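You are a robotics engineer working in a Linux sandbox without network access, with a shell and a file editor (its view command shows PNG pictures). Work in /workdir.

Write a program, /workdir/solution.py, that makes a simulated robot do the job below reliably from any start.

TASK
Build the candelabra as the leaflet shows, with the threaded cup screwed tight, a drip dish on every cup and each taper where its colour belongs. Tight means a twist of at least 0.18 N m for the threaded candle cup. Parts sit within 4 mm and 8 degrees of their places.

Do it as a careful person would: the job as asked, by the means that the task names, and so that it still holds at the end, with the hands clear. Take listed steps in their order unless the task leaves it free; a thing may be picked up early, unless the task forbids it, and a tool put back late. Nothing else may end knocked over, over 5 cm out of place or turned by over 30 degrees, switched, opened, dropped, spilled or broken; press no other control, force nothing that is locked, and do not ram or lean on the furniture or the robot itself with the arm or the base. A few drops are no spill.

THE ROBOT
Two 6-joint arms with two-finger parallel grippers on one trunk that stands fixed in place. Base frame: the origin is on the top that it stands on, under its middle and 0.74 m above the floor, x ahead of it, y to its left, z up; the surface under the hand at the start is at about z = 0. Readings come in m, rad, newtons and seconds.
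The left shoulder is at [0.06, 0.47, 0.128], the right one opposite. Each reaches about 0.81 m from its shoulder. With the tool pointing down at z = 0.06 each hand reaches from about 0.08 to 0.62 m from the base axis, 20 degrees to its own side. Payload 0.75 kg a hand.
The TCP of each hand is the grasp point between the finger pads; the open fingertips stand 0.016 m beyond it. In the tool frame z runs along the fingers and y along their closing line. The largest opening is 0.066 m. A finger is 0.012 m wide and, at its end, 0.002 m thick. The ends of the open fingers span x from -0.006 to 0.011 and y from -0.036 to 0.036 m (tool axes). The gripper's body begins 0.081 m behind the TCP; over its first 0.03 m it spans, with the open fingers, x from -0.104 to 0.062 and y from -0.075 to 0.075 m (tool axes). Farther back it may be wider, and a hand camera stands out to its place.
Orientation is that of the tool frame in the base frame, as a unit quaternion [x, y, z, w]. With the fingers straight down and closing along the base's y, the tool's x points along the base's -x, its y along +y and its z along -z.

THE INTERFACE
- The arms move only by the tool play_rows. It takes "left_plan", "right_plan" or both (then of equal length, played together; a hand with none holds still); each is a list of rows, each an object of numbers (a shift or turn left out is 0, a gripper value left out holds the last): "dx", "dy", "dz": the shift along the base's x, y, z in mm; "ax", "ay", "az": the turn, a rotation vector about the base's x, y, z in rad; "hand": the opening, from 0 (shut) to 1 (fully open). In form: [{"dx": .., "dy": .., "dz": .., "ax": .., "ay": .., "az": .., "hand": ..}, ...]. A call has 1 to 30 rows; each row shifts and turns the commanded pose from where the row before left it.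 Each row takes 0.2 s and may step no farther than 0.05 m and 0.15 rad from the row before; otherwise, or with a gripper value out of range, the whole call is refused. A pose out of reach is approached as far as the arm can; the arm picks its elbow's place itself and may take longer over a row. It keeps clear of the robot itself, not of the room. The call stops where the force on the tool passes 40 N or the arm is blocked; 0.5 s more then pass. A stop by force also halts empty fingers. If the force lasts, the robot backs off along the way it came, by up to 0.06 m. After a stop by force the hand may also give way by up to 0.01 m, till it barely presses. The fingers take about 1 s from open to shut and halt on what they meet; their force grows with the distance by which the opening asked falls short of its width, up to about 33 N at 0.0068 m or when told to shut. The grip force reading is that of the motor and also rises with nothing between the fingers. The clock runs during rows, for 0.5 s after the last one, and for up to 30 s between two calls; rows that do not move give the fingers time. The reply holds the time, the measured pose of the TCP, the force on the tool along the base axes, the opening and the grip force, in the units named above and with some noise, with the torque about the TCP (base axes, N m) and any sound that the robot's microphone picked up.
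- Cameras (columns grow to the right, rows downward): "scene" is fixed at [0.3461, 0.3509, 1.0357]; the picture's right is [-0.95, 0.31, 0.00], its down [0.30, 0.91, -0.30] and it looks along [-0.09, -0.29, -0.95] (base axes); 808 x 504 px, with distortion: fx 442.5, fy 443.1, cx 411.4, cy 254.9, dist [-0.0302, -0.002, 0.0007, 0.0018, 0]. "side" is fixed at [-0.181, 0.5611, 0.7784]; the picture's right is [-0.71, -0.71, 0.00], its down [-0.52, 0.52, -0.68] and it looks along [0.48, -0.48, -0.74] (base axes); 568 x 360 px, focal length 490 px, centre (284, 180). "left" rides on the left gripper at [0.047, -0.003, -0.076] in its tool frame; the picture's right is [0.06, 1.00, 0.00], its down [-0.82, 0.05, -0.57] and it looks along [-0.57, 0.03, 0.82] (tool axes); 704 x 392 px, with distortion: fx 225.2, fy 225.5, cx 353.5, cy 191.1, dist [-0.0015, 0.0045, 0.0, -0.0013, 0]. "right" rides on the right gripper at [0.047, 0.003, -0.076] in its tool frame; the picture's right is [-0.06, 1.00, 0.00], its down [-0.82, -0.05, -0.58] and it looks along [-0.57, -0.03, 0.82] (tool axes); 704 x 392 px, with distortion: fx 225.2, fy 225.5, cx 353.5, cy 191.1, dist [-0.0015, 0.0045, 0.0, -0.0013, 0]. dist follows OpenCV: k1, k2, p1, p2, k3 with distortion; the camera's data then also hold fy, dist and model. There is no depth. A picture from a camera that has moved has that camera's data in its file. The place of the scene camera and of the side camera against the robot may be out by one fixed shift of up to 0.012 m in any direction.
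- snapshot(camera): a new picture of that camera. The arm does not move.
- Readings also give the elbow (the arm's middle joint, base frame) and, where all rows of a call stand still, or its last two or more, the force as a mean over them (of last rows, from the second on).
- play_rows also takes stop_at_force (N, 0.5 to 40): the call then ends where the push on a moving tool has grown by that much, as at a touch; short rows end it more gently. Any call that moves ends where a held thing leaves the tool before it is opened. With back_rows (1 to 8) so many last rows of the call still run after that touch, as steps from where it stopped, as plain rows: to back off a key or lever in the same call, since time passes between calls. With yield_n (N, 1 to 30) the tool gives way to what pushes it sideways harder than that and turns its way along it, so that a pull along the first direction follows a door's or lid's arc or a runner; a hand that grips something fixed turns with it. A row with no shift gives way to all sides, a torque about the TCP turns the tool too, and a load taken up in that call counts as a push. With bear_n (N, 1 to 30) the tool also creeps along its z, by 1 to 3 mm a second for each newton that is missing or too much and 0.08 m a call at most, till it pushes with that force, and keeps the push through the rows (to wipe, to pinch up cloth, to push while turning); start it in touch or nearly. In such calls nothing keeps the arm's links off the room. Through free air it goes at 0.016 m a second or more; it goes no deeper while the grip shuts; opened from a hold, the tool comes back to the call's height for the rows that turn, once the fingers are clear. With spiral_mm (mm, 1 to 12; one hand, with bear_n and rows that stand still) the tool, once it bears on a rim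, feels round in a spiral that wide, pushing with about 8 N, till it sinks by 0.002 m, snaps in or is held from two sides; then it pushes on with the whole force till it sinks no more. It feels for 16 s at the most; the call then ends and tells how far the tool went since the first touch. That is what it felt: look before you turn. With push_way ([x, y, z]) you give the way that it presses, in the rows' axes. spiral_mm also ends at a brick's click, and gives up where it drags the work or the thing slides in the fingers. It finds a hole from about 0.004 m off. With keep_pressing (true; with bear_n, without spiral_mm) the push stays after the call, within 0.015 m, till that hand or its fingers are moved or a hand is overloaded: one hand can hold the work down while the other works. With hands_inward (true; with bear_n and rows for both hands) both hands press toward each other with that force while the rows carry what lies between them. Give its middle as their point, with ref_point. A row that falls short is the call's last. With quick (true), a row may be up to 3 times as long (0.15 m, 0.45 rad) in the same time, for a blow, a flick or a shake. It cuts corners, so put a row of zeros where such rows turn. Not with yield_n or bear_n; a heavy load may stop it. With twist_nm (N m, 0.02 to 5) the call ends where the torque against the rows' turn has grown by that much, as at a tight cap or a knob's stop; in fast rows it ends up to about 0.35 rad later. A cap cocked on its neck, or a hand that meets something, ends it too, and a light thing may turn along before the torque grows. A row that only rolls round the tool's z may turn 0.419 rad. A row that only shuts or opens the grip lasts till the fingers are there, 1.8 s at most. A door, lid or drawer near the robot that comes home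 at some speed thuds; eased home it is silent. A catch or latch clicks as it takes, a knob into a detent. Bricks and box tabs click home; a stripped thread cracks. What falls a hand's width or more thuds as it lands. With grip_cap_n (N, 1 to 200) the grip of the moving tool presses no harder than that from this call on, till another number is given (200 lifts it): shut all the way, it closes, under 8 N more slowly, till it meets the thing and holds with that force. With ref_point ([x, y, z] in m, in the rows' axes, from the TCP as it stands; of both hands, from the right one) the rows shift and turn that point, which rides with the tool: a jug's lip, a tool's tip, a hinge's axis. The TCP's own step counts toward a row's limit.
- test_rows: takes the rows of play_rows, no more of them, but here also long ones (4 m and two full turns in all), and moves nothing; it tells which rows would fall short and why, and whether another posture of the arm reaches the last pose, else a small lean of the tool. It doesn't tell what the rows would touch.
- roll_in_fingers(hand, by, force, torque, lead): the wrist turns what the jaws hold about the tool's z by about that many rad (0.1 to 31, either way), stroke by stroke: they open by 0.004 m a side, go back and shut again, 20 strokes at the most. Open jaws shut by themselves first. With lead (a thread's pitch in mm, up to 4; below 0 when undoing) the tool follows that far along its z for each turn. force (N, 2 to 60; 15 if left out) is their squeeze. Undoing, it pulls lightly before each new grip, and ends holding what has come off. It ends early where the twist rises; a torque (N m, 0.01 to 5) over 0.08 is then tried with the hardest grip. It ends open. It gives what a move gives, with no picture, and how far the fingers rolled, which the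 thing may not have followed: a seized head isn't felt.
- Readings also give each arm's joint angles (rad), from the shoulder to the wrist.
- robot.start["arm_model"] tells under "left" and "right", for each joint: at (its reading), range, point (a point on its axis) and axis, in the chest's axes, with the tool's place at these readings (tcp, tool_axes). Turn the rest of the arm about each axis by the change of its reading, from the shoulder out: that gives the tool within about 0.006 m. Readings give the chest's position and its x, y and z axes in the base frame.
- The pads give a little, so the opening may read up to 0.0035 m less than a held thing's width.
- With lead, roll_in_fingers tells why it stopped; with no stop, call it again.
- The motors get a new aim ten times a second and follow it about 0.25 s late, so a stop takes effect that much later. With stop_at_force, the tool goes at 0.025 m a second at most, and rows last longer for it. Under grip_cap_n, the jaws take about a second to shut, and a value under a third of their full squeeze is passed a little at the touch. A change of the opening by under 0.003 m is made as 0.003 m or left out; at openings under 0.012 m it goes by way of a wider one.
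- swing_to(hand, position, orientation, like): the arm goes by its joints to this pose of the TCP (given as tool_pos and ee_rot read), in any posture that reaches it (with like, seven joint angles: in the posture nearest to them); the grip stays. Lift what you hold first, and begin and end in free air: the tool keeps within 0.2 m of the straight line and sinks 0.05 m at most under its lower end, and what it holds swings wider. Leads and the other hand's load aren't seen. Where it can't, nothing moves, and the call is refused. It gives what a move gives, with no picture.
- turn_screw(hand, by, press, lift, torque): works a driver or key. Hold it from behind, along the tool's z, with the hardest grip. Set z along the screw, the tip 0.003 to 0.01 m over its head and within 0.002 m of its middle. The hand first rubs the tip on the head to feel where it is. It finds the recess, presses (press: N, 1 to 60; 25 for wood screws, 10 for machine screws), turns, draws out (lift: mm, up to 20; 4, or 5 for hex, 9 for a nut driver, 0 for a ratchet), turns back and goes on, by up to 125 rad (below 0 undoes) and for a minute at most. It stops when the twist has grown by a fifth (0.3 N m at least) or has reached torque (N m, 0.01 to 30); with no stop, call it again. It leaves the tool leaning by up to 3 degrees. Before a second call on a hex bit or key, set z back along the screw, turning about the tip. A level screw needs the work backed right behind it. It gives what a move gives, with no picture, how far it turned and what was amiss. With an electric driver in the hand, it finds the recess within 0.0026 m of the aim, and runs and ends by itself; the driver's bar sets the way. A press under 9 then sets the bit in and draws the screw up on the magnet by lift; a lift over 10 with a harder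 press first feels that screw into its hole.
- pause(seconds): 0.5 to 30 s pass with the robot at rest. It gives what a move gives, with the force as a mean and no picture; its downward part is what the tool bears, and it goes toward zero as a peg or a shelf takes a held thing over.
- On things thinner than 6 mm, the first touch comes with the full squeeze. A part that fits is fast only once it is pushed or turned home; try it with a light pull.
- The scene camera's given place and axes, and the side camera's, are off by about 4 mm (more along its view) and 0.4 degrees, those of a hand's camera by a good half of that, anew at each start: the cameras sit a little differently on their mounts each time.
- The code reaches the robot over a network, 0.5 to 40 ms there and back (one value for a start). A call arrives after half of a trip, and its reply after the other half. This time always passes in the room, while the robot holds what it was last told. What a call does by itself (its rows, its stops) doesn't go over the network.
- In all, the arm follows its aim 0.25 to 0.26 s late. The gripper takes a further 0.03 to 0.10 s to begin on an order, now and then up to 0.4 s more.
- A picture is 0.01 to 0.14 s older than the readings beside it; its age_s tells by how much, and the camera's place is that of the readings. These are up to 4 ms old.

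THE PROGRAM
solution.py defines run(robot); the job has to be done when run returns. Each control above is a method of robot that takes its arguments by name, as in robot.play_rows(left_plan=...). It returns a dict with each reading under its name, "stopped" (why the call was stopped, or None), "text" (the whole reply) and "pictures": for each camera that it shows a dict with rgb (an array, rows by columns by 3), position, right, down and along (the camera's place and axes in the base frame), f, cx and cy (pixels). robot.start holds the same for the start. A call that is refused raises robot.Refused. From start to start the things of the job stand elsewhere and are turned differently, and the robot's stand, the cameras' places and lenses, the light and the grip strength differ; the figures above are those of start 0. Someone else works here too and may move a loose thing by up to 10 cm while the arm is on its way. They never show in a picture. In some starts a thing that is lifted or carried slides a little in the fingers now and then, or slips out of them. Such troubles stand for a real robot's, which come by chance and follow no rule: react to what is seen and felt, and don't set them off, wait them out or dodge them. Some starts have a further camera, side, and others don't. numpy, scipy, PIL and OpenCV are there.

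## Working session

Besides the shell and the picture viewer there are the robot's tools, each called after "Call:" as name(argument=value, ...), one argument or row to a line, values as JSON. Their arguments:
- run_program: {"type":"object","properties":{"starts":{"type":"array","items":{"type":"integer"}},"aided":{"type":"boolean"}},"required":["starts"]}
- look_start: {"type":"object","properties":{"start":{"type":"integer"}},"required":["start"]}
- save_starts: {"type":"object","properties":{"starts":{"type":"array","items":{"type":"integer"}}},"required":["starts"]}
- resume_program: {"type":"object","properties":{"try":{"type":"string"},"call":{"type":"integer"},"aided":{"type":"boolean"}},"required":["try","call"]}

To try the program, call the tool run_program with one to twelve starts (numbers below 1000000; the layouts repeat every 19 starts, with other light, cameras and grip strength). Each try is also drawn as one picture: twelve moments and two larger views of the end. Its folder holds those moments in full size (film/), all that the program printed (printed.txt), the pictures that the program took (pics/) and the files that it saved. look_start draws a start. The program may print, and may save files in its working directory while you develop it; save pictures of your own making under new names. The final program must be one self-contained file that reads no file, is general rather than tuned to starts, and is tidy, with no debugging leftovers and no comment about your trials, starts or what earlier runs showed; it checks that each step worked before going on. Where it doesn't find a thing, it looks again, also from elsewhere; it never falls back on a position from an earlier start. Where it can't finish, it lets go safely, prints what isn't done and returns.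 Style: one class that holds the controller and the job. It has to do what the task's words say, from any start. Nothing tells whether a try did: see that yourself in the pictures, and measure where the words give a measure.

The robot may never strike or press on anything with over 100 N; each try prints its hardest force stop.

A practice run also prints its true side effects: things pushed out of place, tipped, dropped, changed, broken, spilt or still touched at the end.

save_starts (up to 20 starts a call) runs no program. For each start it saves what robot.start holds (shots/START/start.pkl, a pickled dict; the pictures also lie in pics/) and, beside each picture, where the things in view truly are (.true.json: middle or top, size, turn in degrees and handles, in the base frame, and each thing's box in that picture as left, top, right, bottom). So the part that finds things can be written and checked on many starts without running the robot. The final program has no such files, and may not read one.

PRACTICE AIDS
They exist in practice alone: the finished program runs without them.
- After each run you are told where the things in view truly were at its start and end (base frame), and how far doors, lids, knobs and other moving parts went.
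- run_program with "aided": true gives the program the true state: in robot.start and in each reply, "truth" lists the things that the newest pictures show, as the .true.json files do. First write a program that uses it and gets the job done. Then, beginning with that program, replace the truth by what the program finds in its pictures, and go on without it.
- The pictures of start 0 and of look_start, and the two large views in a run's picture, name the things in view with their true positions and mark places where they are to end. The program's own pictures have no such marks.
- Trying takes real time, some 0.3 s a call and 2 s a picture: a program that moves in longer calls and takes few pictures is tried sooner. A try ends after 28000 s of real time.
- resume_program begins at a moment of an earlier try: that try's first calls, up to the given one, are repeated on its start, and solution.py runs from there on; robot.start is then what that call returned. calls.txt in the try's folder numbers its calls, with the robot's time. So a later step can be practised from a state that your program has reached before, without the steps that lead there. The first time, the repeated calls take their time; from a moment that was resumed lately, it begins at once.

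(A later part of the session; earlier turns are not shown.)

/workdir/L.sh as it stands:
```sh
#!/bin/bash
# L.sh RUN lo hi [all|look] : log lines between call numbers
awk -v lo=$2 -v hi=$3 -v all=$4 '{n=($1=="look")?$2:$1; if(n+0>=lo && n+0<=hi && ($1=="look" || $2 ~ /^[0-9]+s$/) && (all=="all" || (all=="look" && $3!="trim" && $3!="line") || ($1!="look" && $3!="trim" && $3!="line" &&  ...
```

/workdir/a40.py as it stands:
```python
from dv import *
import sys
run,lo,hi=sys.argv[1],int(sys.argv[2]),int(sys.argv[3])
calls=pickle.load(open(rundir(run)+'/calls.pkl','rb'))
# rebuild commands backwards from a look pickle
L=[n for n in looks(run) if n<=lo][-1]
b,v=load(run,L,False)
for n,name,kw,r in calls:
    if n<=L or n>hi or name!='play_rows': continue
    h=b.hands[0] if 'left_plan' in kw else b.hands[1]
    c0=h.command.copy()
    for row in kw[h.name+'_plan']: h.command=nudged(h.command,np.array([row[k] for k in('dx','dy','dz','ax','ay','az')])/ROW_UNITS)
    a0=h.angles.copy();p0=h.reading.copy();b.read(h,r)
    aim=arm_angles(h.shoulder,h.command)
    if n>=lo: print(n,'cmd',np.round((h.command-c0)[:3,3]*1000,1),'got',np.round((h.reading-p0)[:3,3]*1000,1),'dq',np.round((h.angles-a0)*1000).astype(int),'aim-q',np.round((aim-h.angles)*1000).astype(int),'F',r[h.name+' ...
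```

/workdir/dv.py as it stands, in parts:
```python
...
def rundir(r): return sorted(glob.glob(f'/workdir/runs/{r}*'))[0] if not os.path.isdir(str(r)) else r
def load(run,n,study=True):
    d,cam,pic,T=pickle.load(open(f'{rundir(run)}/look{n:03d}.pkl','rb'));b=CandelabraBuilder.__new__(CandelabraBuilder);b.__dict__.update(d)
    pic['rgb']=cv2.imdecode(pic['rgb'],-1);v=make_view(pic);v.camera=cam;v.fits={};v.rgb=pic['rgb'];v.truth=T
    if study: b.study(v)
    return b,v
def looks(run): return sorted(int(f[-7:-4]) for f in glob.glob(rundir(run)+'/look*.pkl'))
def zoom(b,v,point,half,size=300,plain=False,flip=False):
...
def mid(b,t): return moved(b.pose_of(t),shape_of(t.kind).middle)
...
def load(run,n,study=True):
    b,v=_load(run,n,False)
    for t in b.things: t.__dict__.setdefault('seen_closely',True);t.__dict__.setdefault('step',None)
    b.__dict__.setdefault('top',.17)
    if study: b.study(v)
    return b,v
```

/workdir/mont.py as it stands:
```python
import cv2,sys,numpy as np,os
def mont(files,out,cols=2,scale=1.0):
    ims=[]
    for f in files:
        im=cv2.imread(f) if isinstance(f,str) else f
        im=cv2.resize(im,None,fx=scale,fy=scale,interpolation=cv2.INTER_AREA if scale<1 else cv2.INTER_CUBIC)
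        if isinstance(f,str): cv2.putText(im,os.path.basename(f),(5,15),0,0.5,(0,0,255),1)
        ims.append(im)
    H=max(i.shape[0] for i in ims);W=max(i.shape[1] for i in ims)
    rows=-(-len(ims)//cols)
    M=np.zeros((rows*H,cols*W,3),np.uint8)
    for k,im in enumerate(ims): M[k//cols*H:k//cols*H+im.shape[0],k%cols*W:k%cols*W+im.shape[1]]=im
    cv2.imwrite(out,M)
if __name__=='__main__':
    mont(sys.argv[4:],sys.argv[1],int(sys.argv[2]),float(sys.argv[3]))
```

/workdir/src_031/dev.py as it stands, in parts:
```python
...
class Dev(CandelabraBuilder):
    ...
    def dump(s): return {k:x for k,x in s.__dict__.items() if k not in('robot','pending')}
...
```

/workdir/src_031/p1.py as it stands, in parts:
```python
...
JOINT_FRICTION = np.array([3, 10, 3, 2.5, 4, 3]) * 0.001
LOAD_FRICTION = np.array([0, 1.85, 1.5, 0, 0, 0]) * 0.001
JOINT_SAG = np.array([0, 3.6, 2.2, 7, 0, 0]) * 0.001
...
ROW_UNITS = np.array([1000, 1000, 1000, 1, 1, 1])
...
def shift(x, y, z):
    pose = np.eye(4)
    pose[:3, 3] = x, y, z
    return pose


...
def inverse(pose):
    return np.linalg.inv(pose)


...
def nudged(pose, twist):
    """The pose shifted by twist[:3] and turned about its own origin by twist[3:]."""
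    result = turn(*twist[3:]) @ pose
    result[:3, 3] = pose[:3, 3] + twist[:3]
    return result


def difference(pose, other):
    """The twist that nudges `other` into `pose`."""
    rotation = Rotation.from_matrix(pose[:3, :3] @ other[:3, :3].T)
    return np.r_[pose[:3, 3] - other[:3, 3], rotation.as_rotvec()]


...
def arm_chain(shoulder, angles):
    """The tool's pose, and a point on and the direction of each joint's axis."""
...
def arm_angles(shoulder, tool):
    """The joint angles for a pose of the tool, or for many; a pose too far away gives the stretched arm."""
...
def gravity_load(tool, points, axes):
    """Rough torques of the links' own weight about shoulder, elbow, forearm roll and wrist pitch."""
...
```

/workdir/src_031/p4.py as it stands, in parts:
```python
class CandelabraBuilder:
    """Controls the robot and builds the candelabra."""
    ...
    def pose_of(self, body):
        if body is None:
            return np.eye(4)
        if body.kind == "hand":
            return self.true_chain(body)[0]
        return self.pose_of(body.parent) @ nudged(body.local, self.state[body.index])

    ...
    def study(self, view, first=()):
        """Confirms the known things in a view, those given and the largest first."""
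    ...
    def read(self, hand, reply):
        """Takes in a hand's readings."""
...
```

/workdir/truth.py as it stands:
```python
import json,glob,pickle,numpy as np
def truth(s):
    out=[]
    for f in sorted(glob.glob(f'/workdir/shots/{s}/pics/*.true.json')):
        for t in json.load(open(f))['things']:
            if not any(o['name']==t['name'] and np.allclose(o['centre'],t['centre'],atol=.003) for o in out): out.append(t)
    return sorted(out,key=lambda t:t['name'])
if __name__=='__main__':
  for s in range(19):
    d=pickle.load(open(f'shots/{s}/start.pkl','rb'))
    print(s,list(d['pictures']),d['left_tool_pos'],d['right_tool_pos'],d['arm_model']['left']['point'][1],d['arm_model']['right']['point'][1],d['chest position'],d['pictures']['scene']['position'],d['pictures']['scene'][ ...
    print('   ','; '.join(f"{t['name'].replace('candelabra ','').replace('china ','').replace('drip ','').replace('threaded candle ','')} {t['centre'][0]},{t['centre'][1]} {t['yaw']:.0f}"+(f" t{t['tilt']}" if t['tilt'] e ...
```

```bash
cd /workdir && cat src/p2.py
```

```text
def ring(radius, z, count=40):
    angles = np.arange(count) * 2 * np.pi / count
    return np.c_[radius * np.cos(angles), radius * np.sin(angles), np.full(count, z)]


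def lathe(profile, count=40):
    return np.array([ring(radius, z, count) for radius, z in profile])


def square_ring(half, z):
    points = ring(1, z)
    points[:, :2] *= half / np.abs(points[:, :2]).max(axis=1, keepdims=True)
    return points


def octagon(half, flat, z):
    quarter = [np.array([[half, -flat, z], [half, flat, z]])]
    return np.vstack([moved(turn(0, 0, side * np.pi / 2), quarter[0]) for side in range(4)])


def prism(sections):
    """A closed solid through rectangles (x0, x1, y0, y1, z)."""
    rings = np.array([[[x1, y0, z], [x1, y1, z], [x0, y1, z], [x0, y0, z]] for x0, x1, y0, y1, z in sections], float)
    return np.array([np.tile(rings[0].mean(axis=0), (4, 1)), *rings, np.tile(rings[-1].mean(axis=0), (4, 1))])


def branch_lofts(reach):
    """An arm of the candelabra: a hub with a square hole, two curved rods and two cups."""
    hub = np.array([square_ring(8.25, 18.1), square_ring(8.25, 2), square_ring(10.25, 0), ring(17.2, 0),
                    ring(17.2, 18.1), square_ring(8.25, 18.1)])
    cup = lathe([(0, 0), (8.5, 0), (8.5, 11), (19.1, 20.5), (13.5, 20.5), (13.5, 46), (10.6, 46),
                 (10.6, 24), (0, 24)], 32)
    along = np.r_[17 + (reach - 17) * np.array([0, 0.12, 0.25, 0.4, 0.55, 0.7]), reach - 8]
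    heights = np.array([12, 15.8, 19.6, 17.5, 13.3, 9.9, 7])
    slopes = np.arctan(np.gradient(heights, along))
    rod = np.array([moved(shift(x, 0, z) @ turn(0, np.pi / 2 - slope, 0), ring(3.75, 0, 16))
                    for x, z, slope in zip(along, heights, slopes)])
    return [hub, cup + [reach, 0, 0], cup - [reach, 0, 0], rod, rod * [-1, -1, 1]]


def lofts_of(kind):
    """The surfaces of a kind of thing in mm, each a stack of closed rings."""
    if kind in ("long arm", "short arm"):
        return branch_lofts(110 if kind == "long arm" else 80)
    if kind.endswith("finger") or kind.endswith("fingertip"):
        lofts = [prism([(-11.9, 20.3, 0, 27.9, -44), (-1.8, 8.15, 0, 1.75, 16)]),
                 prism([(-16, 28, 0, 34, -66), (-14, 28, 0, 34, -52), (-11, 17, 0, 34, -40)])]
        if kind.endswith("tip"):
            lofts = [prism([(-8.2, 15.8, 0, 18.3, -22), (-1.8, 8.15, 0, 1.75, 16)])[1:]]
        return lofts if kind.startswith("first") else [(loft * [1, -1, 1])[:, ::-1] for loft in lofts]
    return {
        "foot": [lathe([(0, 0), (56, 0), (66.3, 6.2), (56, 12.5), (56, 17.5), (13.8, 37.4), (12.5, 47), (20, 62.2),
                        (12.3, 74.8), (12.3, 77.8), (19.1, 82.5), (19.1, 87.6), (0, 87.6)], 48)],
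        "post": [np.array([octagon(7.95, 6.5, 0), octagon(7.95, 6.5, 63.4), octagon(5.9, 4.4, 67.7),
                           octagon(0, 0, 67.7)]), lathe([(3.7, 67.7), (3.7, 80.7), (2, 82), (0, 82)], 16)],
        "bead": [lathe([(10.6, 24), (10.6, 0), (16.5, 0), (19.7, 6), (20.3, 12), (19.7, 18), (16.5, 24), (10.6, 24)])],
        "collar": [lathe([(10.8, 9.6), (10.8, 0), (21.9, 0), (21.9, 9.6), (10.8, 9.6)])],
        "cup": [lathe([(0, 10), (3.5, 10), (3.5, 1.5), (5.4, 0), (14.9, 0), (14.9, 13.2), (19, 17.1), (19, 20.2),
                       (13.55, 20.2), (13.55, 46), (10.6, 46), (10.6, 24), (0, 24)])],
        "dish": [lathe([(14.45, 3.6), (14.45, 0), (27.1, 0), (27.1, 11), (25.05, 11), (25.05, 3.6), (14.45, 3.6)])],
        "taper": [lathe([(0, 0), (9.9, 0), (9.9, 72), (8.5, 108), (1.8, 120), (0, 120)], 32)],
        "rack": [prism([(-23.5, 23.5, -130, 130, 0), (-23.5, 23.5, -130, 130, 30)])],
        "leaflet": [prism([(0, 3, -210, 210, 0), (155, 158, -210, 210, 252)])],
        "trunk": [np.concatenate([lathe([(0, 0), (50, 0), (50, 35), (35, 80)], 16),
                                  lathe([(35, 600), (0, 600)], 16) - [165, 0, 0]])],
    }[kind]


def surface_points(corners, spacing):
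    """Points at about the given spacing on quadrilaterals."""
    points = []
    for a, b, c, d in corners:
        counts = [int(np.linalg.norm(side) / spacing) + 2 for side in (np.maximum(abs(b - a), abs(c - d)), d - a)]
        u, v = np.linspace(0, 1, counts[0])[:, None, None], np.linspace(0, 1, counts[1])[None, :, None]
        points.append(((a + u * (b - a)) * (1 - v) + (d + u * (c - d)) * v).reshape(-1, 3))
    points = np.vstack(points)
    return points[np.unique(np.round(points / spacing), axis=0, return_index=True)[1]]


@lru_cache(maxsize=None)
def shape_of(kind):
    """The mesh of a kind of thing in metres, with its edges and a cloud of points on its surface."""
    vertices, quads = np.zeros((0, 3)), []
    for loft in lofts_of(kind):
        index = len(vertices) + np.arange(loft.shape[0] * loft.shape[1]).reshape(loft.shape[:2])
        after = np.roll(index, -1, axis=1)
        quads.append(np.stack([index[:-1], after[:-1], after[1:], index[1:]], axis=-1).reshape(-1, 4))
        vertices = np.vstack([vertices, loft.reshape(-1, 3) * MM])
    quads = np.vstack(quads)
    corners = vertices[quads]
    normals = np.cross(corners[:, 2] - corners[:, 0], corners[:, 3] - corners[:, 1])
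    normals /= np.linalg.norm(normals, axis=1, keepdims=True)
    same = np.unique(np.round(vertices * 1e6) + 0.0, axis=0, return_inverse=True)[1].ravel()
    ends = np.c_[quads.ravel(), np.roll(quads, -1, axis=1).ravel()]
    key = same[ends].min(axis=1) * len(vertices) + same[ends].max(axis=1)
    order = np.argsort(key, kind="stable")
    order = order[same[ends[order, 0]] != same[ends[order, 1]]]
    shared = np.flatnonzero(np.diff(key[order]) == 0)
    faces = np.c_[order[shared], order[shared + 1]] // 4
    creased = (normals[faces[:, 0]] * normals[faces[:, 1]]).sum(axis=1) < np.cos(28 * DEGREE)
    low, high = vertices.min(axis=0), vertices.max(axis=0)
    mirrors = (corners[..., 2].min(axis=1) == 0) & (normals[:, 2] > -0.5) & (kind == "dish")  # these faces look like the table
    return Record(vertices=vertices, quads=quads, normals=normals, centres=corners.mean(axis=1), faces=faces,
                  mirrors=mirrors,
                  edges=ends[order[shared]], creased=creased, middle=(low + high) / 2,
                  radius=np.linalg.norm(high - low) / 2,
                  cloud=surface_points(corners, (10 if kind in ("leaflet", "trunk") else 4) * MM))


def make_view(picture):
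    """A picture with its lens, its gradients and its colours against the table's green."""
    rgb = picture["rgb"].astype(np.float32)
    image, soft = cv2.GaussianBlur(rgb, (0, 0), 0.7), cv2.GaussianBlur(rgb, (0, 0), 1.2)
    across, down = cv2.Sobel(soft, -1, 1, 0) / 8, cv2.Sobel(soft, -1, 0, 1) / 8
    red, green, blue = np.moveaxis(np.log(image + 5), 2, 0)
    tints = np.dstack([red - green, blue - green, green])
    table = (tints[..., 0] < -0.1) & (tints[..., 1] < -0.05) & (tints[..., 1] > -0.45)
    tints -= np.median(tints[table], axis=0) if table.mean() > 0.01 else np.float32([-0.25, -0.17, 5.0])
    return Record(image=image, tints=tints, size=np.array(rgb.shape[1::-1]), colours={},
                  gradients=np.dstack([(a * b).sum(axis=2) for a, b in ((across, across), (across, down), (down, down))]),
                  focal=np.array([picture["f"], picture.get("fy", picture["f"])]),
                  centre=np.array([picture["cx"], picture["cy"]]) - 0.5, lens=np.array(picture.get("dist", np.zeros(5))))


def camera_pose(picture):
    pose = shift(*picture["position"])
    left, _, right = np.linalg.svd(np.array([picture["right"], picture["down"], picture["along"]], float).T)
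    pose[:3, :3] = left @ right
    return pose


def colour_map(view, colour):
    """For each pixel, how likely it shows the colour rather than the table or anything else."""
    def closeness(name):
        nearest = np.inf
        for start, end in np.float32(COLOURS[name]) / COLOUR_SPREAD:
            offset, way = view.tints / COLOUR_SPREAD - start, end - start
            offset -= np.clip(offset @ way / (way @ way), 0, 1)[..., None] * way
            nearest = np.minimum(nearest, np.einsum("ijk,ijk->ij", offset, offset))
        return np.exp(-nearest / 2)

    if "table" not in view.colours:
        view.colours["table"] = closeness("table")
    if colour not in view.colours:
        own = closeness(colour)
        view.colours[colour] = own / (own + view.colours["table"] + 0.08)
    return view.colours[colour]


def project(view, points):
    """The pixels of points that are given in the camera's frame."""
    depth = np.maximum(points[..., 2], 1e-3)
    x, y = points[..., 0] / depth, points[..., 1] / depth
    k1, k2, p1, p2, k3 = view.lens
    square = np.minimum(x * x + y * y, 4)
    gain = 1 + square * (k1 + square * (k2 + square * k3))
    return np.stack([x * gain + 2 * p1 * x * y + p2 * (square + 2 * x * x),
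                     y * gain + 2 * p2 * x * y + p1 * (square + 2 * y * y)], axis=-1) * view.focal + view.centre


def in_picture(view, points, border=4):
    pixels = project(view, points)
    return (points[..., 2] > 0.02) & (pixels > border).all(axis=-1) & (pixels < view.size - border - 1).all(axis=-1)


def sample(image, pixels):
    return cv2.remap(image, np.float32(pixels), None, cv2.INTER_LINEAR, borderMode=cv2.BORDER_CONSTANT)


def screen(shape, pose):
    """The faces of a shape that look at the camera; `pose` is in the camera's frame."""
    normals = shape.normals @ pose[:3, :3].T
    corners = moved(pose, shape.vertices)[shape.quads]
    offsets = (normals * corners.mean(axis=1)).sum(axis=1)
    front = (offsets < 0) & (corners[..., 2] > 0.005).all(axis=1)
    flat = corners[front, :, :2] / corners[front, :, 2:]
    return Record(flat=flat, low=flat.min(axis=1), high=flat.max(axis=1), normals=normals[front], offsets=offsets[front])


def hidden(screens, points):
    """Which points, given in the camera's frame, lie behind one of the screens."""
    result = np.zeros(len(points), bool)
    flat = points[:, :2] / points[:, 2:]
    for faces in screens:
        if not len(faces.flat):
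            continue
        near = np.flatnonzero(((flat > faces.low.min(axis=0)) & (flat < faces.high.max(axis=0))).all(axis=1) & ~result)
        x, y = flat[near, :1], flat[near, 1:]
        point, face = np.nonzero((x >= faces.low[:, 0]) & (x <= faces.high[:, 0])
                                 & (y >= faces.low[:, 1]) & (y <= faces.high[:, 1]))
        point, corners = near[point], faces.flat[face]
        sides, arrows = np.roll(corners, -1, axis=1) - corners, flat[point, None] - corners
        inside = (sides[..., 0] * arrows[..., 1] - sides[..., 1] * arrows[..., 0] <= 1e-12).all(axis=1)
        share = faces.offsets[face] / np.minimum((points[point] * faces.normals[face]).sum(axis=1), -1e-12)
        result[point[inside & ((1 - share) * np.linalg.norm(points[point], axis=1) > 1.2 * MM)]] = True
    return result


def contour(view, shape, pose, screens, most=400):
    """Visible points on a shape's silhouette and creases, with their outward normals in the picture."""
    front = ((((inverse(pose)[:3, 3] - shape.centres) * shape.normals).sum(axis=1) > 0) & ~shape.mirrors)[shape.faces]
    rim = front[:, 0] != front[:, 1]
    vertices = moved(pose, shape.vertices)
    chosen = np.flatnonzero((rim | front[:, 0] & shape.creased) & (vertices[shape.edges, 2] > 0.02).all(axis=1))
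    ends = project(view, vertices)[shape.edges[chosen]]
    inside = (ends.max(axis=1) > 0).all(axis=1) & (ends.min(axis=1) < view.size).all(axis=1)
    chosen, ends = chosen[inside], ends[inside]
    lengths = np.minimum(np.linalg.norm(ends[:, 1] - ends[:, 0], axis=1), 400) + 1e-9
    step = max(2.0, lengths.sum() / most / 2)
    marks = np.arange(step / 2, lengths.sum(), step)
    which = np.searchsorted(np.cumsum(lengths), marks)
    share = ((np.cumsum(lengths)[which] - marks) / lengths[which])[:, None]
    chosen = chosen[which]
    start, end = vertices[shape.edges[chosen, 0]], vertices[shape.edges[chosen, 1]]
    points = start * share + end * (1 - share)
    keep = in_picture(view, points)
    keep[keep] = ~hidden([screen(shape, pose), *screens], points[keep])
    chosen, points, tangents = chosen[keep], points[keep], (end - start)[keep]
    pixels = project(view, points)
    normals = (project(view, points + 1e-3 * tangents) - pixels)[:, ::-1] * [1, -1]
    normals /= np.linalg.norm(normals, axis=1, keepdims=True) + 1e-12
    outward = shape.normals[shape.faces[chosen]].sum(axis=1) @ pose[:3, :3].T
    normals[((project(view, points + 1e-5 * outward) - pixels) * normals).sum(axis=1) < 0] *= -1
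    beside = points + np.c_[2 * normals / view.focal * points[:, 2:], np.zeros(len(points))]
    return Record(points=moved(inverse(pose), points), normals=normals, rim=rim[chosen],
                  outline=rim[chosen] & (shape.mirrors.any() | ~hidden([screen(shape, pose)], 3 * beside)))


def likeness(view, colours, line, pixels):
    """Scores placings (rows of pixels) of a contour by the colour step and the edge along it."""
    inner, outer = sample(colours, pixels - 1.3 * line.normals), sample(colours, pixels + 1.7 * line.normals)
    x, y = line.normals.T
    strength = np.einsum("ijk,jk->ij", sample(view.gradients, pixels), np.float32(np.c_[x * x, 2 * x * y, y * y]))
    edge = np.sqrt(np.clip(strength, 0, 100)) / 10
    step = (inner - outer) @ line.outline / max(line.outline.sum(), 0.2 * len(x))
    return (step + edge[:, line.rim].sum(axis=1) / max(line.rim.sum(), 1)) / 2


def nearest_edges(view, pixels, normals, reach):
    """How far along its normal the likeliest edge lies from each pixel, and how strong that edge is."""
    steps = np.arange(-reach - 1, reach + 1.01, 0.5)
    lines = pixels[:, None] + steps[:, None] * normals[:, None]
    profile = sum(sample(view.image, lines + side * normals[:, None, ::-1] * [1, -1]) for side in (-1, 0, 1)) / 3
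    slope = np.linalg.norm(profile[:, 2:] - profile[:, :-2], axis=2)
    before, peak, after, steps = slope[:, :-2], slope[:, 1:-1], slope[:, 2:], steps[2:-2]
    merit = ((peak >= before) & (peak > after)) * np.minimum(peak, 40) * np.exp(-0.5 * (steps / (0.6 * reach)) ** 2)
    best = np.arange(len(merit)), merit.argmax(axis=1)
    fraction = (before - after)[best] / np.minimum((before - 2 * peak + after)[best], -1e-6)
    return steps[best[1]] + 0.25 * np.clip(fraction, -1, 1), np.where(merit[best] > 0, peak[best], 0)


def pixel_jacobian(view, pose, points):
    """How the pixels of a shape's points move with a twist of its pose."""
    seen = moved(pose, points)
    by_shift = np.stack([project(view, seen + 1e-6 * axis) - project(view, seen) for axis in np.eye(3)], axis=2) * 1e6
    return np.dstack([by_shift, np.cross((seen - pose[:3, 3])[:, None], by_shift)])


def edge_evidence(view, pose, line, reach):
    """The normal equations that pull a contour onto the picture's edges, and the share that lies on them."""
    pixels = project(view, moved(pose, line.points))
    gaps, strengths = nearest_edges(view, pixels, line.normals, reach)
    weights = np.clip((strengths - 3) / 12, 0, 1) / (1 + (gaps / (0.3 * reach)) ** 2) ** 2
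    rows = np.einsum("ij,ijk->ik", line.normals, pixel_jacobian(view, pose, line.points))
    slack = 0.8 + 0.15 * MM * view.focal[0] / moved(pose, line.points)[:, 2]
    agreement = ((np.abs(gaps) < slack) & (strengths > 4))[line.rim].sum() / max(line.rim.sum(), 1)
    return rows.T @ (rows * weights[:, None]), rows.T @ (gaps * weights), agreement, weights.mean()
```

```bash
cd /workdir && cat > a58.py <<'E'
from dv import *
import sys
# per call: EKF-free view of readings + truth of the target
run,lo,hi=sys.argv[1],int(sys.argv[2]),int(sys.argv[3])
calls=pickle.load(open(rundir(run)+'/calls.pkl','rb'))
for n,name,kw,r in calls:
    if lo<=n<=hi:
        h='left' if 'left_plan' in kw or kw.get('hand')=='left' or kw.get('camera')=='left' else 'right'
        print(n,name,len(kw.get(h+'_plan',[])),np.round(np.array(r[h+'_tool_pos'])*1000,1),'F',r[h+'_wrist_force'],'gap',r[h+'_finger_gap'],r.get('stopped') or '')
E
python a58.py 031_start0 268 287; python a40.py 031_start0 270 277; python a58.py 031_start0 316 328;python a40.py 031_start0 319 327
```

```text
268 swing_to 0 [248.   77.8 267.8] F [-3.8, 7.4, -5.8] gap 0.0421 
269 play_rows 18 [436.9  31.5  81.6] F [1.8, -1.1, 2.8] gap 0.0659 
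271 cmd [  1.7  -2.3 -38.7] got [  0.6  -2.3 -38.2] dq [ -2  32  67  -5 -88  35] aim-q [ -3  -1 -10  -6  -3  -5] F [2.9, -0.1, 3.4]
273 cmd [  3.5   2.4 -20.6] got [  1.6  -0.3 -21. ] dq [  1  21  30  -1 -50  18] aim-q [ 4 -4 -5 -8 -2  1] F [1.3, -2.0, 3.8]
274 cmd [ 1.2 -1.5 31.4] got [-0.7  0.3  5. ] dq [  0 -11   6  -2   3   4] aim-q [  3 -50  -5  -8   4   4] F [3.0, -3.1, -2.8]
275 cmd [ 1.1 -0.6  4.2] got [ 0.3 -0.4  2.5] dq [ 0  1 -9  0  8 -7] aim-q [  3 -55  -1  -6  -3   2] F [-0.9, -0.6, -4.2]
276 cmd [0. 0. 0.] got [1.5 0.6 2.5] dq [ 3 -6  4 -1 -4  4] aim-q [  1 -48  -6  -5   1  -1] F [10.5, -9.2, -0.5]
277 cmd [0. 0. 0.] got [-0.3 -0.3  0.9] dq [ 0 -1  0 -3  2  3] aim-q [  1 -47  -5  -2   0  -5] F [6.4, -4.4, -1.2]
316 play_rows 1 [226.6 562.6 279.8] F [4.0, 2.3, 3.0] gap 0.0624 
317 swing_to 0 [ 222.3 -564.5  282.6] F [3.2, -2.2, 4.4] gap 0.0659 
318 play_rows 23 [ 525.9 -267.6   85.3] F [-7.5, -1.8, 0.2] gap 0.0659 
320 cmd [ -5.   -7.2 -48.2] got [ -2.   -4.2 -43. ] dq [ -11   57   70   68 -103 -102] aim-q [  0  -3   5   5 -10  -1] F [2.5, 1.0, 1.5]
322 cmd [ -0.2   4.6 -19.2] got [ -0.6   2.7 -19.9] dq [  9  34  17  19 -49 -24] aim-q [ 3 -1 -1  6 -7 -4] F [2.4, -0.4, 3.3]
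323 cmd [ 6.4 -1.8  5.7] got [ 2.2 -1.  -0.2] dq [ -6   7 -10   8   9 -10] aim-q [  1  -6 -13  -1  -3   4] F [-8.4, -0.8, 2.0]
324 cmd [-1.5  1.8 20.2] got [0.7 0.6 7. ] dq [  6 -19   5 -16 -10  17] aim-q [  4 -41   0  -1  -3   3] F [8.4, 0.8, -1.2]
325 cmd [0.1 0.8 3.2] got [-0.7  1.1  2.7] dq [  5 -10   6  -7  -7   7] aim-q [  1 -40  -1   7  -3  -2] F [6.2, 1.4, -2.3]
326 cmd [0. 0. 0.] got [-0.8  1.   1.4] dq [ 1 -5  5  8 -2 -7] aim-q [  0 -35  -6  -1  -1   5] F [4.2, 1.6, -2.6]
327 cmd [0. 0. 0.] got [-0.1  0.   0. ] dq [ 1 -1  0 -4 -1  5] aim-q [ -1 -35  -6   3   1   0] F [5.6, 1.4, -1.3]Traceback (most recent call last):
  File "/workdir/a58.py", line 9, in <module>
    print(n,name,len(kw.get(h+'_plan',[])),np.round(np.array(r[h+'_tool_pos'])*1000,1),'F',r[h+'_wrist_force'],'gap',r[h+'_finger_gap'],r.get('stopped') or '')
                                                             ~^^^^^^^^^^^^^^^
KeyError: 'left_tool_pos'
Traceback (most recent call last):
  File "/workdir/a58.py", line 9, in <module>
    print(n,name,len(kw.get(h+'_plan',[])),np.round(np.array(r[h+'_tool_pos'])*1000,1),'F',r[h+'_wrist_force'],'gap',r[h+'_finger_gap'],r.get('stopped') or '')
                                                             ~^^^^^^^^^^^^^^^
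KeyError: 'right_tool_pos'
```

```bash
cd /workdir && cat > a58.py <<'E'
from dv import *
import sys,re
# misses of every grip: after each call from the last look to the closing
def grips(run):
    d=rundir(run);calls={c[0]:c for c in pickle.load(open(d+'/calls.pkl','rb'))};L=looks(run);leg=None
    for l in open(d+'/log.txt'):
        w=l.split()
        if len(w)>2 and w[2]=='leg': leg=int(w[0]),w[3] if w[3] not in('long','short') else w[3]+' arm'
        if len(w)>2 and leg and (w[2]=='grip' or 'something is in' in l):
            n=int(w[0]);ls=[x for x in L if leg[0]<x<n]
            if not ls: continue
            c=pickle.load(open(d+'/chk%03d.pkl'%leg[0],'rb'));b0=CandelabraBuilder.__new__(CandelabraBuilder);b0.__dict__.update(c)
            b,v=load(run,ls[-1],False);h=v.camera.parent;take=b.attempt
            i=min([i for i,t in enumerate(b0.things) if t.kind==leg[1] and t.local is not None],key=lambda i:np.linalg.norm(mid(b0,b0.things[i])[:2]-take[:2,3]))
            held=inverse(take)@b0.pose_of(b0.things[i]);b.study(v,[b.things[i]]);out=[]
            for k in range(ls[-1],n+1):
                if calls[k][1]!='snapshot': b.read(h,calls[k][3])
                out.append(-difference(b.pose_of(b.things[i])@inverse(held),b.pose_of(h))[:3]*1000)
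            yield n,leg[1],h.name,len(ls),out,l.split()[-1]
            leg=None
if __name__=='__main__':
  for run in sys.argv[1:]:
    for n,k,h,nl,out,res in grips(run): print(run[-3:],n,k[:4],h[0],nl,' '.join('(%.1f %.1f %.1f)'%tuple(o) for o in out[1:]),res)
E
time python a58.py 031_start0 031_start12 031_start5
```

```text
rt0 44 long l 2 (0.2 0.9 -1.2) (-1.1 -1.5 0.5) (0.0 1.1 -0.2) (0.6 1.4 -0.3) 36.50Traceback (most recent call last):
  File "/workdir/a58.py", line 23, in <module>
    for n,k,h,nl,out,res in grips(run): print(run[-3:],n,k[:4],h[0],nl,' '.join('(%.1f %.1f %.1f)'%tuple(o) for o in out[1:]),res)
                            ~~~~~^^^^^
  File "/workdir/a58.py", line 12, in grips
    c=pickle.load(open(d+'/chk%03d.pkl'%leg[0],'rb'));b0=CandelabraBuilder.__new__(CandelabraBuilder);b0.__dict__.update(c)
                  ~~~~^^^^^^^^^^^^^^^^^^^^^^^^^^^^^^
FileNotFoundError: [Errno 2] No such file or directory: '/workdir/runs/031_start0/chk073.pkl'

real	0m0.821s
user	0m1.089s
sys	0m0.040s
```

```bash
cd /workdir && python - <<'E'
s=open('a58.py').read()
s=s.replace("c=pickle.load(open(d+'/chk%03d.pkl'%leg[0],'rb'));b0=CandelabraBuilder.__new__(CandelabraBuilder);b0.__dict__.update(c)","b0=load(run,ls[0],False)[0]")
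open('a58.py','w').write(s)
E
time python a58.py 031_start0 031_start12 031_start5 031_start13
```

```text
rt0 44 long l 2 (0.2 0.9 -1.2) (-1.1 -1.5 0.5) (0.0 1.1 -0.2) (0.6 1.4 -0.3) 36.50
rt0 80 bead l 2 (0.3 -1.1 0.4) (-0.6 -1.2 -1.7) 38.10
rt0 113 shor l 2 (-0.1 -0.4 -0.8) (-0.6 -0.1 -1.4) 36.30
rt0 141 coll l 2 (1.4 1.5 -0.6) (0.2 -1.4 1.6) (-0.1 0.5 -0.9) (0.5 3.2 -1.0) 42.80
rt0 175 cup l 2 (1.0 0.1 0.3) (0.6 0.4 -1.5) 26.00
rt0 196 cup l 2 (1.6 0.2 0.9) (-0.7 -0.5 1.2) (-0.9 -1.0 -2.2) (-0.4 -0.7 -2.5) 27.20
rt0 276 dish l 2 (1.0 -0.5 -0.3) (0.4 -0.2 4.3) (0.7 -0.6 6.7) (2.2 -0.1 9.3) 0.00
rt0 285 dish l 2 (0.9 -0.0 -0.5) (-0.3 -0.6 -1.4) 51.50
rt0 326 dish r 2 (-1.5 0.5 -0.6) (0.6 -0.3 -1.3) (0.8 0.5 4.2) (0.5 1.6 7.1) (-0.3 2.3 8.3) 0.00
rt0 335 dish r 2 (0.0 -0.4 0.8) (0.0 -0.2 -0.0) 50.80
rt0 370 dish l 2 (0.0 -0.4 -0.2) (0.6 -0.1 -0.2) 51.80
rt0 405 dish r 2 (0.2 -0.8 -0.1) (-0.1 -0.9 -1.8) 51.80
rt0 437 dish r 2 (-1.1 0.3 -0.6) (0.4 0.0 0.6) (0.7 0.7 1.7) 53.10
rt0 467 tape r 2 (-1.7 0.7 -0.1) (0.0 -1.2 -0.3) (2.1 0.4 0.7) (0.7 0.6 3.0) (-0.1 0.8 3.2) 17.60
rt0 505 tape r 2 (-0.5 -1.1 -3.2) (0.7 0.5 4.3) (0.9 1.0 7.6) (1.3 0.8 9.3) 17.50
rt0 540 tape r 2 (0.7 -1.3 -1.2) (-0.3 0.9 0.2) (0.2 1.4 0.6) 17.60
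rt0 586 tape r 2 (0.0 -1.4 0.9) (0.3 0.4 -0.2) (0.6 1.2 0.6) 17.90
rt0 624 tape r 2 (-1.3 -1.3 -3.4) (0.3 0.2 3.2) (0.1 1.3 6.3) 17.20
t12 42 long l 2 (0.1 0.1 -0.2) (0.2 1.0 -1.1) 36.60
t12 85 bead l 2 (-0.1 -0.8 -1.2) (-0.1 -0.2 0.8) (-0.9 0.8 2.0) 37.60
t12 119 shor l 2 (-0.0 -0.2 -0.1) (-0.5 -0.6 -1.7) 36.20
t12 150 coll l 2 (0.3 0.7 -1.2) (1.3 -1.0 3.2) (1.8 -2.5 6.9) (2.0 -2.9 7.6) 40.80
t12 162 coll l 2 (-0.2 -1.6 -0.3) (1.6 -0.5 3.0) (1.1 -1.1 4.1) (1.7 -1.0 4.7) 42.60
t12 186 cup l 2 (0.0 0.1 0.1) (-0.2 0.3 -0.6) 26.40
t12 205 cup l 2 (-0.2 -0.1 -0.1) (-0.6 -0.5 -1.7) 27.50
t12 286 dish l 2 (0.6 0.7 -1.6) (-0.2 -2.2 5.1) (0.0 -3.2 9.8) (0.1 -4.3 13.1) 0.00
t12 296 dish l 2 (1.7 0.5 0.1) (-0.6 -0.8 0.1) (-1.0 -1.3 0.2) 53.00
t12 328 dish r 2 (0.4 0.1 1.1) (0.2 0.3 -0.1) 50.90
t12 367 dish l 2 (1.3 -0.5 0.3) (-0.1 -0.6 3.8) (0.1 -1.2 6.4) (0.9 -1.0 9.7) 0.00
t12 377 dish l 2 (0.7 1.3 -1.1) (1.1 -3.4 7.7) (2.0 -5.3 13.5) way
t12 386 dish l 2 (0.3 0.6 -0.1) (1.8 0.3 -0.2) 53.00
t12 417 dish r 2 (1.3 -1.7 0.7) (1.8 -1.8 0.7) 53.00
t12 446 dish r 1 (-1.4 0.3 14.4) (0.4 1.7 26.1) (1.1 1.4 27.6) way
t12 454 dish r 2 (0.7 -0.6 0.5) (1.4 -0.3 0.2) 52.20
t12 489 tape r 2 (0.0 1.7 1.9) (0.1 -0.4 -0.9) (0.2 -1.1 -1.5) 17.60
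t12 515 tape r 2 (-0.1 -0.1 -0.3) (-0.3 0.8 -2.0) 17.80
t12 555 tape r 2 (-1.2 -0.3 -0.2) (0.4 0.2 0.3) (1.7 0.7 1.1) 16.90
t12 584 tape r 2 (-0.5 1.2 0.2) (-0.6 -0.5 -1.4) (0.9 -0.2 2.8) (0.9 0.6 4.8) 17.50
rt5 51 long l 2 (-0.4 1.4 -0.2) (-0.5 0.3 -1.4) (0.2 -0.3 1.7) (-0.2 0.3 -0.8) (-0.5 0.4 -1.1) 36.50
rt5 87 bead l 2 (0.0 -0.5 -0.3) (0.8 0.5 -1.4) 38.20
rt5 121 shor l 2 (1.8 -0.4 -0.7) (-1.1 -1.5 1.9) (-1.5 -1.3 1.9) 36.70
rt5 149 coll l 2 (-0.7 0.1 -0.7) (-1.2 -0.2 -1.5) 42.90
rt5 174 cup l 2 (-1.5 1.1 -1.3) (0.2 0.2 1.9) (0.3 1.5 -2.4) (-0.4 1.6 -2.9) 34.00
rt5 183 cup l 2 (0.1 -0.5 -0.2) (-0.1 -0.5 -0.8) 35.90
rt5 195 cup l 2 (0.3 0.1 -0.4) (0.6 0.5 -1.3) 34.60
rt5 204 cup l 2 (-0.2 -0.1 -1.0) (-0.2 -0.1 -2.1) 34.20
rt5 217 cup l 2 (0.1 0.6 2.1) (1.1 -7.6 0.4) (-0.8 -7.1 -0.3) (0.8 -6.7 -5.5) 25.50
rt5 239 cup l 2 (-0.0 -3.3 2.3) (-0.2 -4.2 -0.2) (1.1 -3.3 2.8) (0.4 -3.9 -0.4) (-0.3 -4.0 -1.9) 33.10
t13 43 long l 2 (-0.6 -0.1 0.9) (-0.4 -0.6 -0.5) 35.50
t13 85 bead r 2 (-0.6 0.8 -0.9) (2.2 1.4 5.6) (4.1 3.4 13.3) way
t13 94 bead r 2 (-0.3 0.2 -1.1) (0.2 0.3 -1.4) 38.20
t13 141 shor l 2 (0.2 0.9 -0.7) (-1.0 -0.9 -0.5) (1.1 1.0 1.3) (0.7 -0.4 -0.5) (-0.1 -0.8 -1.4) 36.30
t13 168 coll l 2 (0.8 0.2 0.2) (-0.3 0.5 -0.8) 41.60
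t13 191 cup l 2 (-0.2 -0.5 -0.0) (-0.3 -1.6 -1.6) 26.00
t13 217 cup r 2 (2.7 1.0 3.4) (-1.9 -2.5 -4.6) (-2.0 -2.7 -4.7) (-1.8 -3.1 -5.2) 25.60
t13 241 cup l 2 (-0.0 -0.3 -0.7) (1.2 0.3 -2.3) 27.40
t13 328 dish r 2 (0.0 -0.2 -0.1) (-1.7 2.3 -1.1) 51.50
t13 364 dish l 2 (1.5 0.5 0.7) (-0.7 -1.4 -0.1) (0.7 -0.6 4.8) (2.2 -1.6 10.0) (3.0 -0.7 10.4) 0.00
t13 374 dish l 2 (-0.1 0.3 -1.0) (1.3 -0.1 -1.1) 52.40
real	0m14.654s
user	0m25.438s
sys	0m0.187s
```

```bash
cd /workdir && ./L.sh 031_start12 440 455 all; python a40.py 031_start12 443 446;  python a40.py 031_start12 449 454; ./L.sh 031_start12 369 378 all; python a40.py 031_start12 372 377; cat a55.py
```

```text
 look 440 right: lea+58 foo+84 lon+80 sho+72 cup+89 bea+82 col+93 dis+57 dis+98 dis+65
440 679s left [-0.372, 0.104, -0.134]
440 679s CHK
440 679s leg dish right 1 2.32 39.84
 look 443 right: lea!51 foo+95 lon+65 tap+61 rac+98 dis+95
446 688s TROUBLE something is in the right hand's way
446 688s CHK
447 689s leg dish right 1 3.37 39.81
 look 450 right: lea+61 foo+75 lon+65 sho+69 cup+57 col+71 tap+64 rac+98 dis+85 dis+75 dis+76
 look 452 right: lea+65 foo+68 lon!47 sho+75 cup!43 bea+88 col!48 tap!15 dis+83 dis!27 dis+67
454 696s grip dish 52.20
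444 cmd [ -4.2  -0.6 -74.5] got [ -3.9   0.9 -49. ] dq [  4  65  46  43 -70 -65] aim-q [ 1 -4 -4 11  3 -8] F [0.1, -0.9, 1.4]
445 cmd [ 9.2  0.9 43. ] got [ 2.1  1.5 12.2] dq [ -2 -12 -14   4  15  -8] aim-q [ -5 -52  -9  10  -1  -6] F [-1.1, 0.2, -4.2]
446 cmd [-0.8  2.1  0.8] got [ 0.8 -0.3  1.5] dq [-1 -1 -2  0  1  0] aim-q [ -1 -47 -17   7   6  -1] F [2.2, 1.4, -4.0]
449 cmd [ -1.1  -2.6 -32.5] got [ 0.9 -2.2 -2.1] dq [ -18   86 -160  -11  179  -97] aim-q [ -2  10 -34   3  19   3] F [-11.2, -5.8, -0.2]
451 cmd [ -2.7   0.4 -43.9] got [ -1.1   0.7 -38.7] dq [  0  47  46  33 -66 -61] aim-q [ -1  12 -20   5  12   1] F [1.1, 1.4, 1.9]
453 cmd [  0.1   0.5 -20.4] got [  0.7  -0.3 -19.9] dq [  0  30  11  11 -32 -31] aim-q [  0  11 -18   8  10  -4] F [2.3, 1.0, 3.4]
454 cmd [0. 0. 0.] got [ 0.7  0.4 -0.3] dq [-2  0  5 12 -6 -8] aim-q [  2  11 -22  -4  16   4] F [-4.1, -2.9, 4.7]
369 590s leg dish left 1 3.29 26.86
 look 372 left: tap!30 rac+100 dis+91 dis+99
 look 374 left: dis+96 dis+100
377 599s TROUBLE something is in the left hand's way
377 599s CHK
378 600s leg dish left 1 4.14 39.84
373 cmd [ -0.8 -12.4 -39.8] got [  1.4  -9.6 -40.5] dq [ -5  95 -51   1 -32  19] aim-q [ -3 -11  -6  -4 -11   5] F [-3.6, 10.9, 0.5]
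375 cmd [  3.8   4.  -27.1] got [  1.7   1.2 -21.6] dq [  3  10  53 -13 -58  20] aim-q [  0 -12  11  -3 -17   4] F [2.1, -3.1, 10.7]
376 cmd [-1.1 -9.3 44.1] got [ 0.5 -4.7  9.6] dq [ -3 -10  -6   3 -14  -1] aim-q [ -5 -58  -1   0  -8  -1] F [0.0, 1.2, -3.1]
377 cmd [ 1.7 -1.5  7.5] got [ 0.9 -1.9  5.8] dq [-1 -7 -3  3 -5 -2] aim-q [ -3 -59  -3  -3  -7   1] F [0.4, -2.2, -2.8]
from dv import *
import sys
run,lo,hi=sys.argv[1],int(sys.argv[2]),int(sys.argv[3])
calls=pickle.load(open(rundir(run)+'/calls.pkl','rb'))
print([(n,name,r.get('stopped')) for n,name,kw,r in calls if name not in('play_rows','snapshot')], [n for n,name,kw,r in calls if 'out of reach' in r.get('text','')])
for n in looks(run):
    if lo<=n<=hi:
        d,cam,pic,T=pickle.load(open(f'{rundir(run)}/look{n:03d}.pkl','rb'));h=cam.parent
        if h: print(n,h.name,h.command_known,'aim-q',np.round((arm_angles(h.shoulder,h.command)-h.angles)*1000).astype(int),'bias',np.round(h.bias*1000).astype(int),'q',h.angles)
```

```bash
cd /workdir && cat > a59.py <<'E'
from dv import *
import sys
# aim-q against the model, after each multi-row follow call
R=[]
for d in sorted(glob.glob('runs/031_*')):
    calls=pickle.load(open(d+'/calls.pkl','rb'));L=looks(d)
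    b=load(d,L[0],False)[0];cmd={}
    for n,name,kw,r in calls:
        if name=='swing_to':
            P=shift(*kw['position']);P[:3,:3]=Rotation.from_quat(kw['orientation']).as_matrix();cmd[kw['hand']]=P
        if name not in('play_rows','swing_to') or 'left_tool_pos' not in r: continue
        h=b.hands[0] if 'left_plan' in kw or kw.get('hand')=='left' else b.hands[1]
        a0=h.angles.copy();b.read(h,r)
        if name=='swing_to' or h.name not in cmd: continue
        if r.get('stopped') or 'out of reach' in r['text']: cmd.pop(h.name);continue
        rows=kw[h.name+'_plan'];prev=cmd[h.name]
        for row in rows: prev=cmd[h.name];cmd[h.name]=nudged(cmd[h.name],np.array([row[k] for k in('dx','dy','dz','ax','ay','az')])/ROW_UNITS)
        aim=arm_angles(h.shoulder,cmd[h.name]);last=aim-arm_angles(h.shoulder,prev)
        if len(rows)>=3: R.append((d[14:],h.name,n,len(rows),h.angles.copy(),h.angles-a0,last,aim-h.angles,np.r_[0,gravity_load(*arm_chain(h.shoulder,h.angles)),0],h.gap))
pickle.dump(R,open('fr.pkl','wb'));print(len(R))
E
python a59.py; cat > a60.py <<'E'
from dv import *
R=pickle.load(open('fr.pkl','rb'))
for j in (1,2,0,3,4):
  print('joint',j)
  for key in sorted({r[:2] for r in R}):
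    o=[]
    for s in (1,-1):
        X=[(r[7][j]-(-JOINT_SAG[j]*r[8][j]+s*(JOINT_FRICTION[j]+LOAD_FRICTION[j]*abs(r[8][j]))))*1000 for r in R if r[:2]==key and s*r[5][j]>.02 and s*r[6][j]>.001]
        o.append('%5.1f +-%4.1f (%2d)'%(np.median(X),np.std(X),len(X)) if len(X)>2 else ' '*17)
    if j<3 or key[0] in('start0','start12'): print('  %-8s %-5s'%key,*o)
E
python a60.py | head -80
```

```text
Traceback (most recent call last):
  File "/workdir/a59.py", line 7, in <module>
    b=load(d,L[0],False)[0];cmd={}
      ~~~~^^^^^^^^^^^^^^
  File "/workdir/dv.py", line 39, in load
    b,v=_load(run,n,False)
        ~~~~~^^^^^^^^^^^^^
  File "/workdir/dv.py", line 21, in load
    d,cam,pic,T=pickle.load(open(f'{rundir(run)}/look{n:03d}.pkl','rb'));b=CandelabraBuilder.__new__(CandelabraBuilder);b.__dict__.update(d)
                            ~~~~^^^^^^^^^^^^^^^^^^^^^^^^^^^^^^^^^^^^^^^
FileNotFoundError: [Errno 2] No such file or directory: 'runs/031_start4/look000.pkl'
Traceback (most recent call last):
  File "/workdir/a60.py", line 2, in <module>
    R=pickle.load(open('fr.pkl','rb'))
                  ~~~~^^^^^^^^^^^^^^^
FileNotFoundError: [Errno 2] No such file or directory: 'fr.pkl'
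```

```bash
cd /workdir && sed -i "s/int(f\[-7:-4\])/int(f[f.rindex('look')+4:-4])/" dv.py && python a59.py && python a60.py | head -80
```

```text
2620
joint 1
  0        left   -0.8 +- 4.0 (30)   1.5 +- 4.3 (31)
  0        right  -1.1 +- 3.4 (33)   3.1 +- 3.2 (24)
  1        left   -1.6 +- 2.5 (40)   3.4 +- 2.3 (30)
  1        right  -1.7 +- 2.5 (36)   1.9 +- 2.7 (24)
  10       left   -1.2 +- 4.2 (26)   2.4 +- 2.9 (23)
  10       right  -2.0 +- 5.5 (37)   3.5 +- 3.7 (29)
  11       left   -2.4 +- 3.9 (47)   1.6 +- 3.7 (45)
  11       right  -1.7 +- 3.8 (38)   2.8 +- 3.2 (30)
  12       left   -1.6 +- 2.7 (37)   3.1 +- 3.0 (26)
  12       right  -1.3 +- 2.8 (33)   3.0 +- 2.8 (20)
  13       left   -0.2 +- 3.3 (27)   3.1 +- 3.4 (22)
  13       right   0.4 +- 2.7 (19)   2.6 +- 2.9 (18)
  4        left   -2.0 +- 3.1 (33)  -0.8 +- 3.5 (22)
  4        right  -0.6 +- 4.1 (33)   4.0 +- 3.6 (19)
  5        left    1.2 +- 6.4 (30)   1.6 +- 4.5 (26)
  5        right   1.0 +- 2.4 ( 3)  -1.0 +- 3.3 ( 4)
  6        left   -1.2 +- 3.3 (26)   2.8 +- 3.3 (23)
  6        right  -1.5 +- 3.2 (19)   2.8 +- 2.6 (18)
  7        left    2.1 +-12.9 (23)   2.2 +- 4.6 ( 9)
  7        right  -3.6 +- 2.7 ( 3)   2.5 +- 2.3 ( 6)
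  8        left    0.0 +- 3.4 (38)  -0.0 +- 4.4 (30)
  8        right   0.1 +- 9.3 (34)   2.1 +- 4.8 (28)
  9        left   -0.6 +- 2.7 (23)  -1.0 +- 3.5 (22)
  9        right  -1.6 +- 2.3 (48)   5.3 +- 2.4 (33)
joint 2
  0        left    1.0 +- 5.0 (34)   0.2 +- 5.3 (31)
  0        right   1.8 +- 4.1 (40)   0.6 +- 6.8 (28)
  1        left    0.1 +- 4.1 (46)   1.9 +- 3.8 (38)
  1        right   1.2 +- 3.4 (39)   3.5 +- 4.9 (27)
  10       left    0.3 +- 4.2 (32)   2.2 +- 7.7 (27)
  10       right  -0.4 +- 8.2 (45)   2.7 +-10.6 (33)
  11       left    1.6 +- 3.6 (57)   2.2 +- 7.1 (46)
  11       right  -0.3 +- 4.2 (38)  -0.2 +- 6.5 (30)
  12       left    2.0 +- 4.1 (40)  -0.1 +- 3.8 (32)
  12       right  -1.1 +- 4.3 (29)   2.6 +- 6.1 (25)
  13       left    1.2 +- 4.3 (33)  -2.6 +- 4.6 (21)
  13       right  -1.3 +- 3.1 (19)  -0.4 +- 3.1 (18)
  4        left    1.5 +- 3.7 (38)   1.6 +- 4.1 (28)
  4        right   0.6 +- 2.9 (25)   0.1 +- 6.7 (35)
  5        left    2.6 +- 4.2 (30)  -0.4 +- 5.5 (29)
  5        right   2.6 +- 3.0 ( 4)  -2.4 +- 6.0 ( 3)
  6        left    2.8 +- 2.9 (27)  -1.6 +- 5.0 (25)
  6        right   0.2 +- 5.1 (24)   1.4 +- 6.5 (19)
  7        left    0.7 +- 3.2 (17)  -1.5 +- 2.9 ( 8)
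  7        right  -0.6 +- 2.7 ( 4)  -4.0 +- 5.6 ( 3)
  8        left   -0.0 +- 4.1 (43)   2.2 +- 6.0 (34)
  8        right   2.2 +- 6.2 (33)  -0.5 +- 8.0 (26)
  9        left    1.7 +- 3.5 (30)   2.0 +- 4.7 (22)
  9        right   0.9 +- 3.0 (51)  -0.2 +- 4.3 (39)
joint 0
  0        left    2.5 +- 3.1 (13)  -1.7 +- 2.6 (16)
  0        right   0.1 +- 3.5 (13)  -1.5 +- 2.1 (17)
  1        left   -0.0 +- 3.7 (14)   0.1 +- 1.9 (16)
  1        right   0.3 +- 2.1 (13)  -2.4 +- 3.1 (14)
  10       left    0.1 +- 4.6 ( 9)  -0.7 +- 2.7 (14)
  10       right   0.6 +- 2.7 (18)   1.6 +- 3.2 (14)
  11       left    1.6 +- 3.5 (24)  -0.2 +- 2.0 (29)
  11       right   0.2 +- 2.1 (22)  -0.5 +- 3.3 (23)
  12       left    0.1 +- 3.1 (15)   0.2 +- 2.2 (12)
  12       right   1.8 +- 1.5 (13)  -3.2 +- 3.3 ( 8)
  13       left    3.8 +- 3.7 (11)  -0.3 +- 1.7 (14)
  13       right  -0.1 +- 2.0 (11)  -2.7 +- 3.3 (11)
  4        left    4.0 +- 3.7 (12)  -0.9 +- 3.0 (15)
  4        right   1.6 +- 7.8 (18)   0.0 +- 4.0 ( 9)
  5        left    1.2 +- 3.1 ( 8)  -1.9 +- 1.7 (11)
  5        right   0.7 +- 2.3 ( 4)   0.2 +- 7.2 ( 4)
  6        left    1.2 +- 1.6 (15)  -0.7 +- 2.5 (13)
  6        right   0.9 +- 2.5 ( 9)  -3.0 +- 2.6 (12)
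  7        left    5.0 +- 2.4 ( 7)  -2.1 +- 7.1 ( 9)
  7        right   1.1 +- 5.1 ( 4)  -5.0 +- 5.3 ( 5)
  8        left    0.4 +- 4.5 (15)  -1.5 +- 3.0 (18)
  8        right   1.6 +- 3.1 (18)  -2.1 +- 4.1 (16)
  9        left    3.5 +- 3.3 (14)   0.8 +- 2.0 (14)
  9        right   0.1 +- 1.8 (17)  -0.8 +- 2.4 (16)
joint 3
joint 4
```

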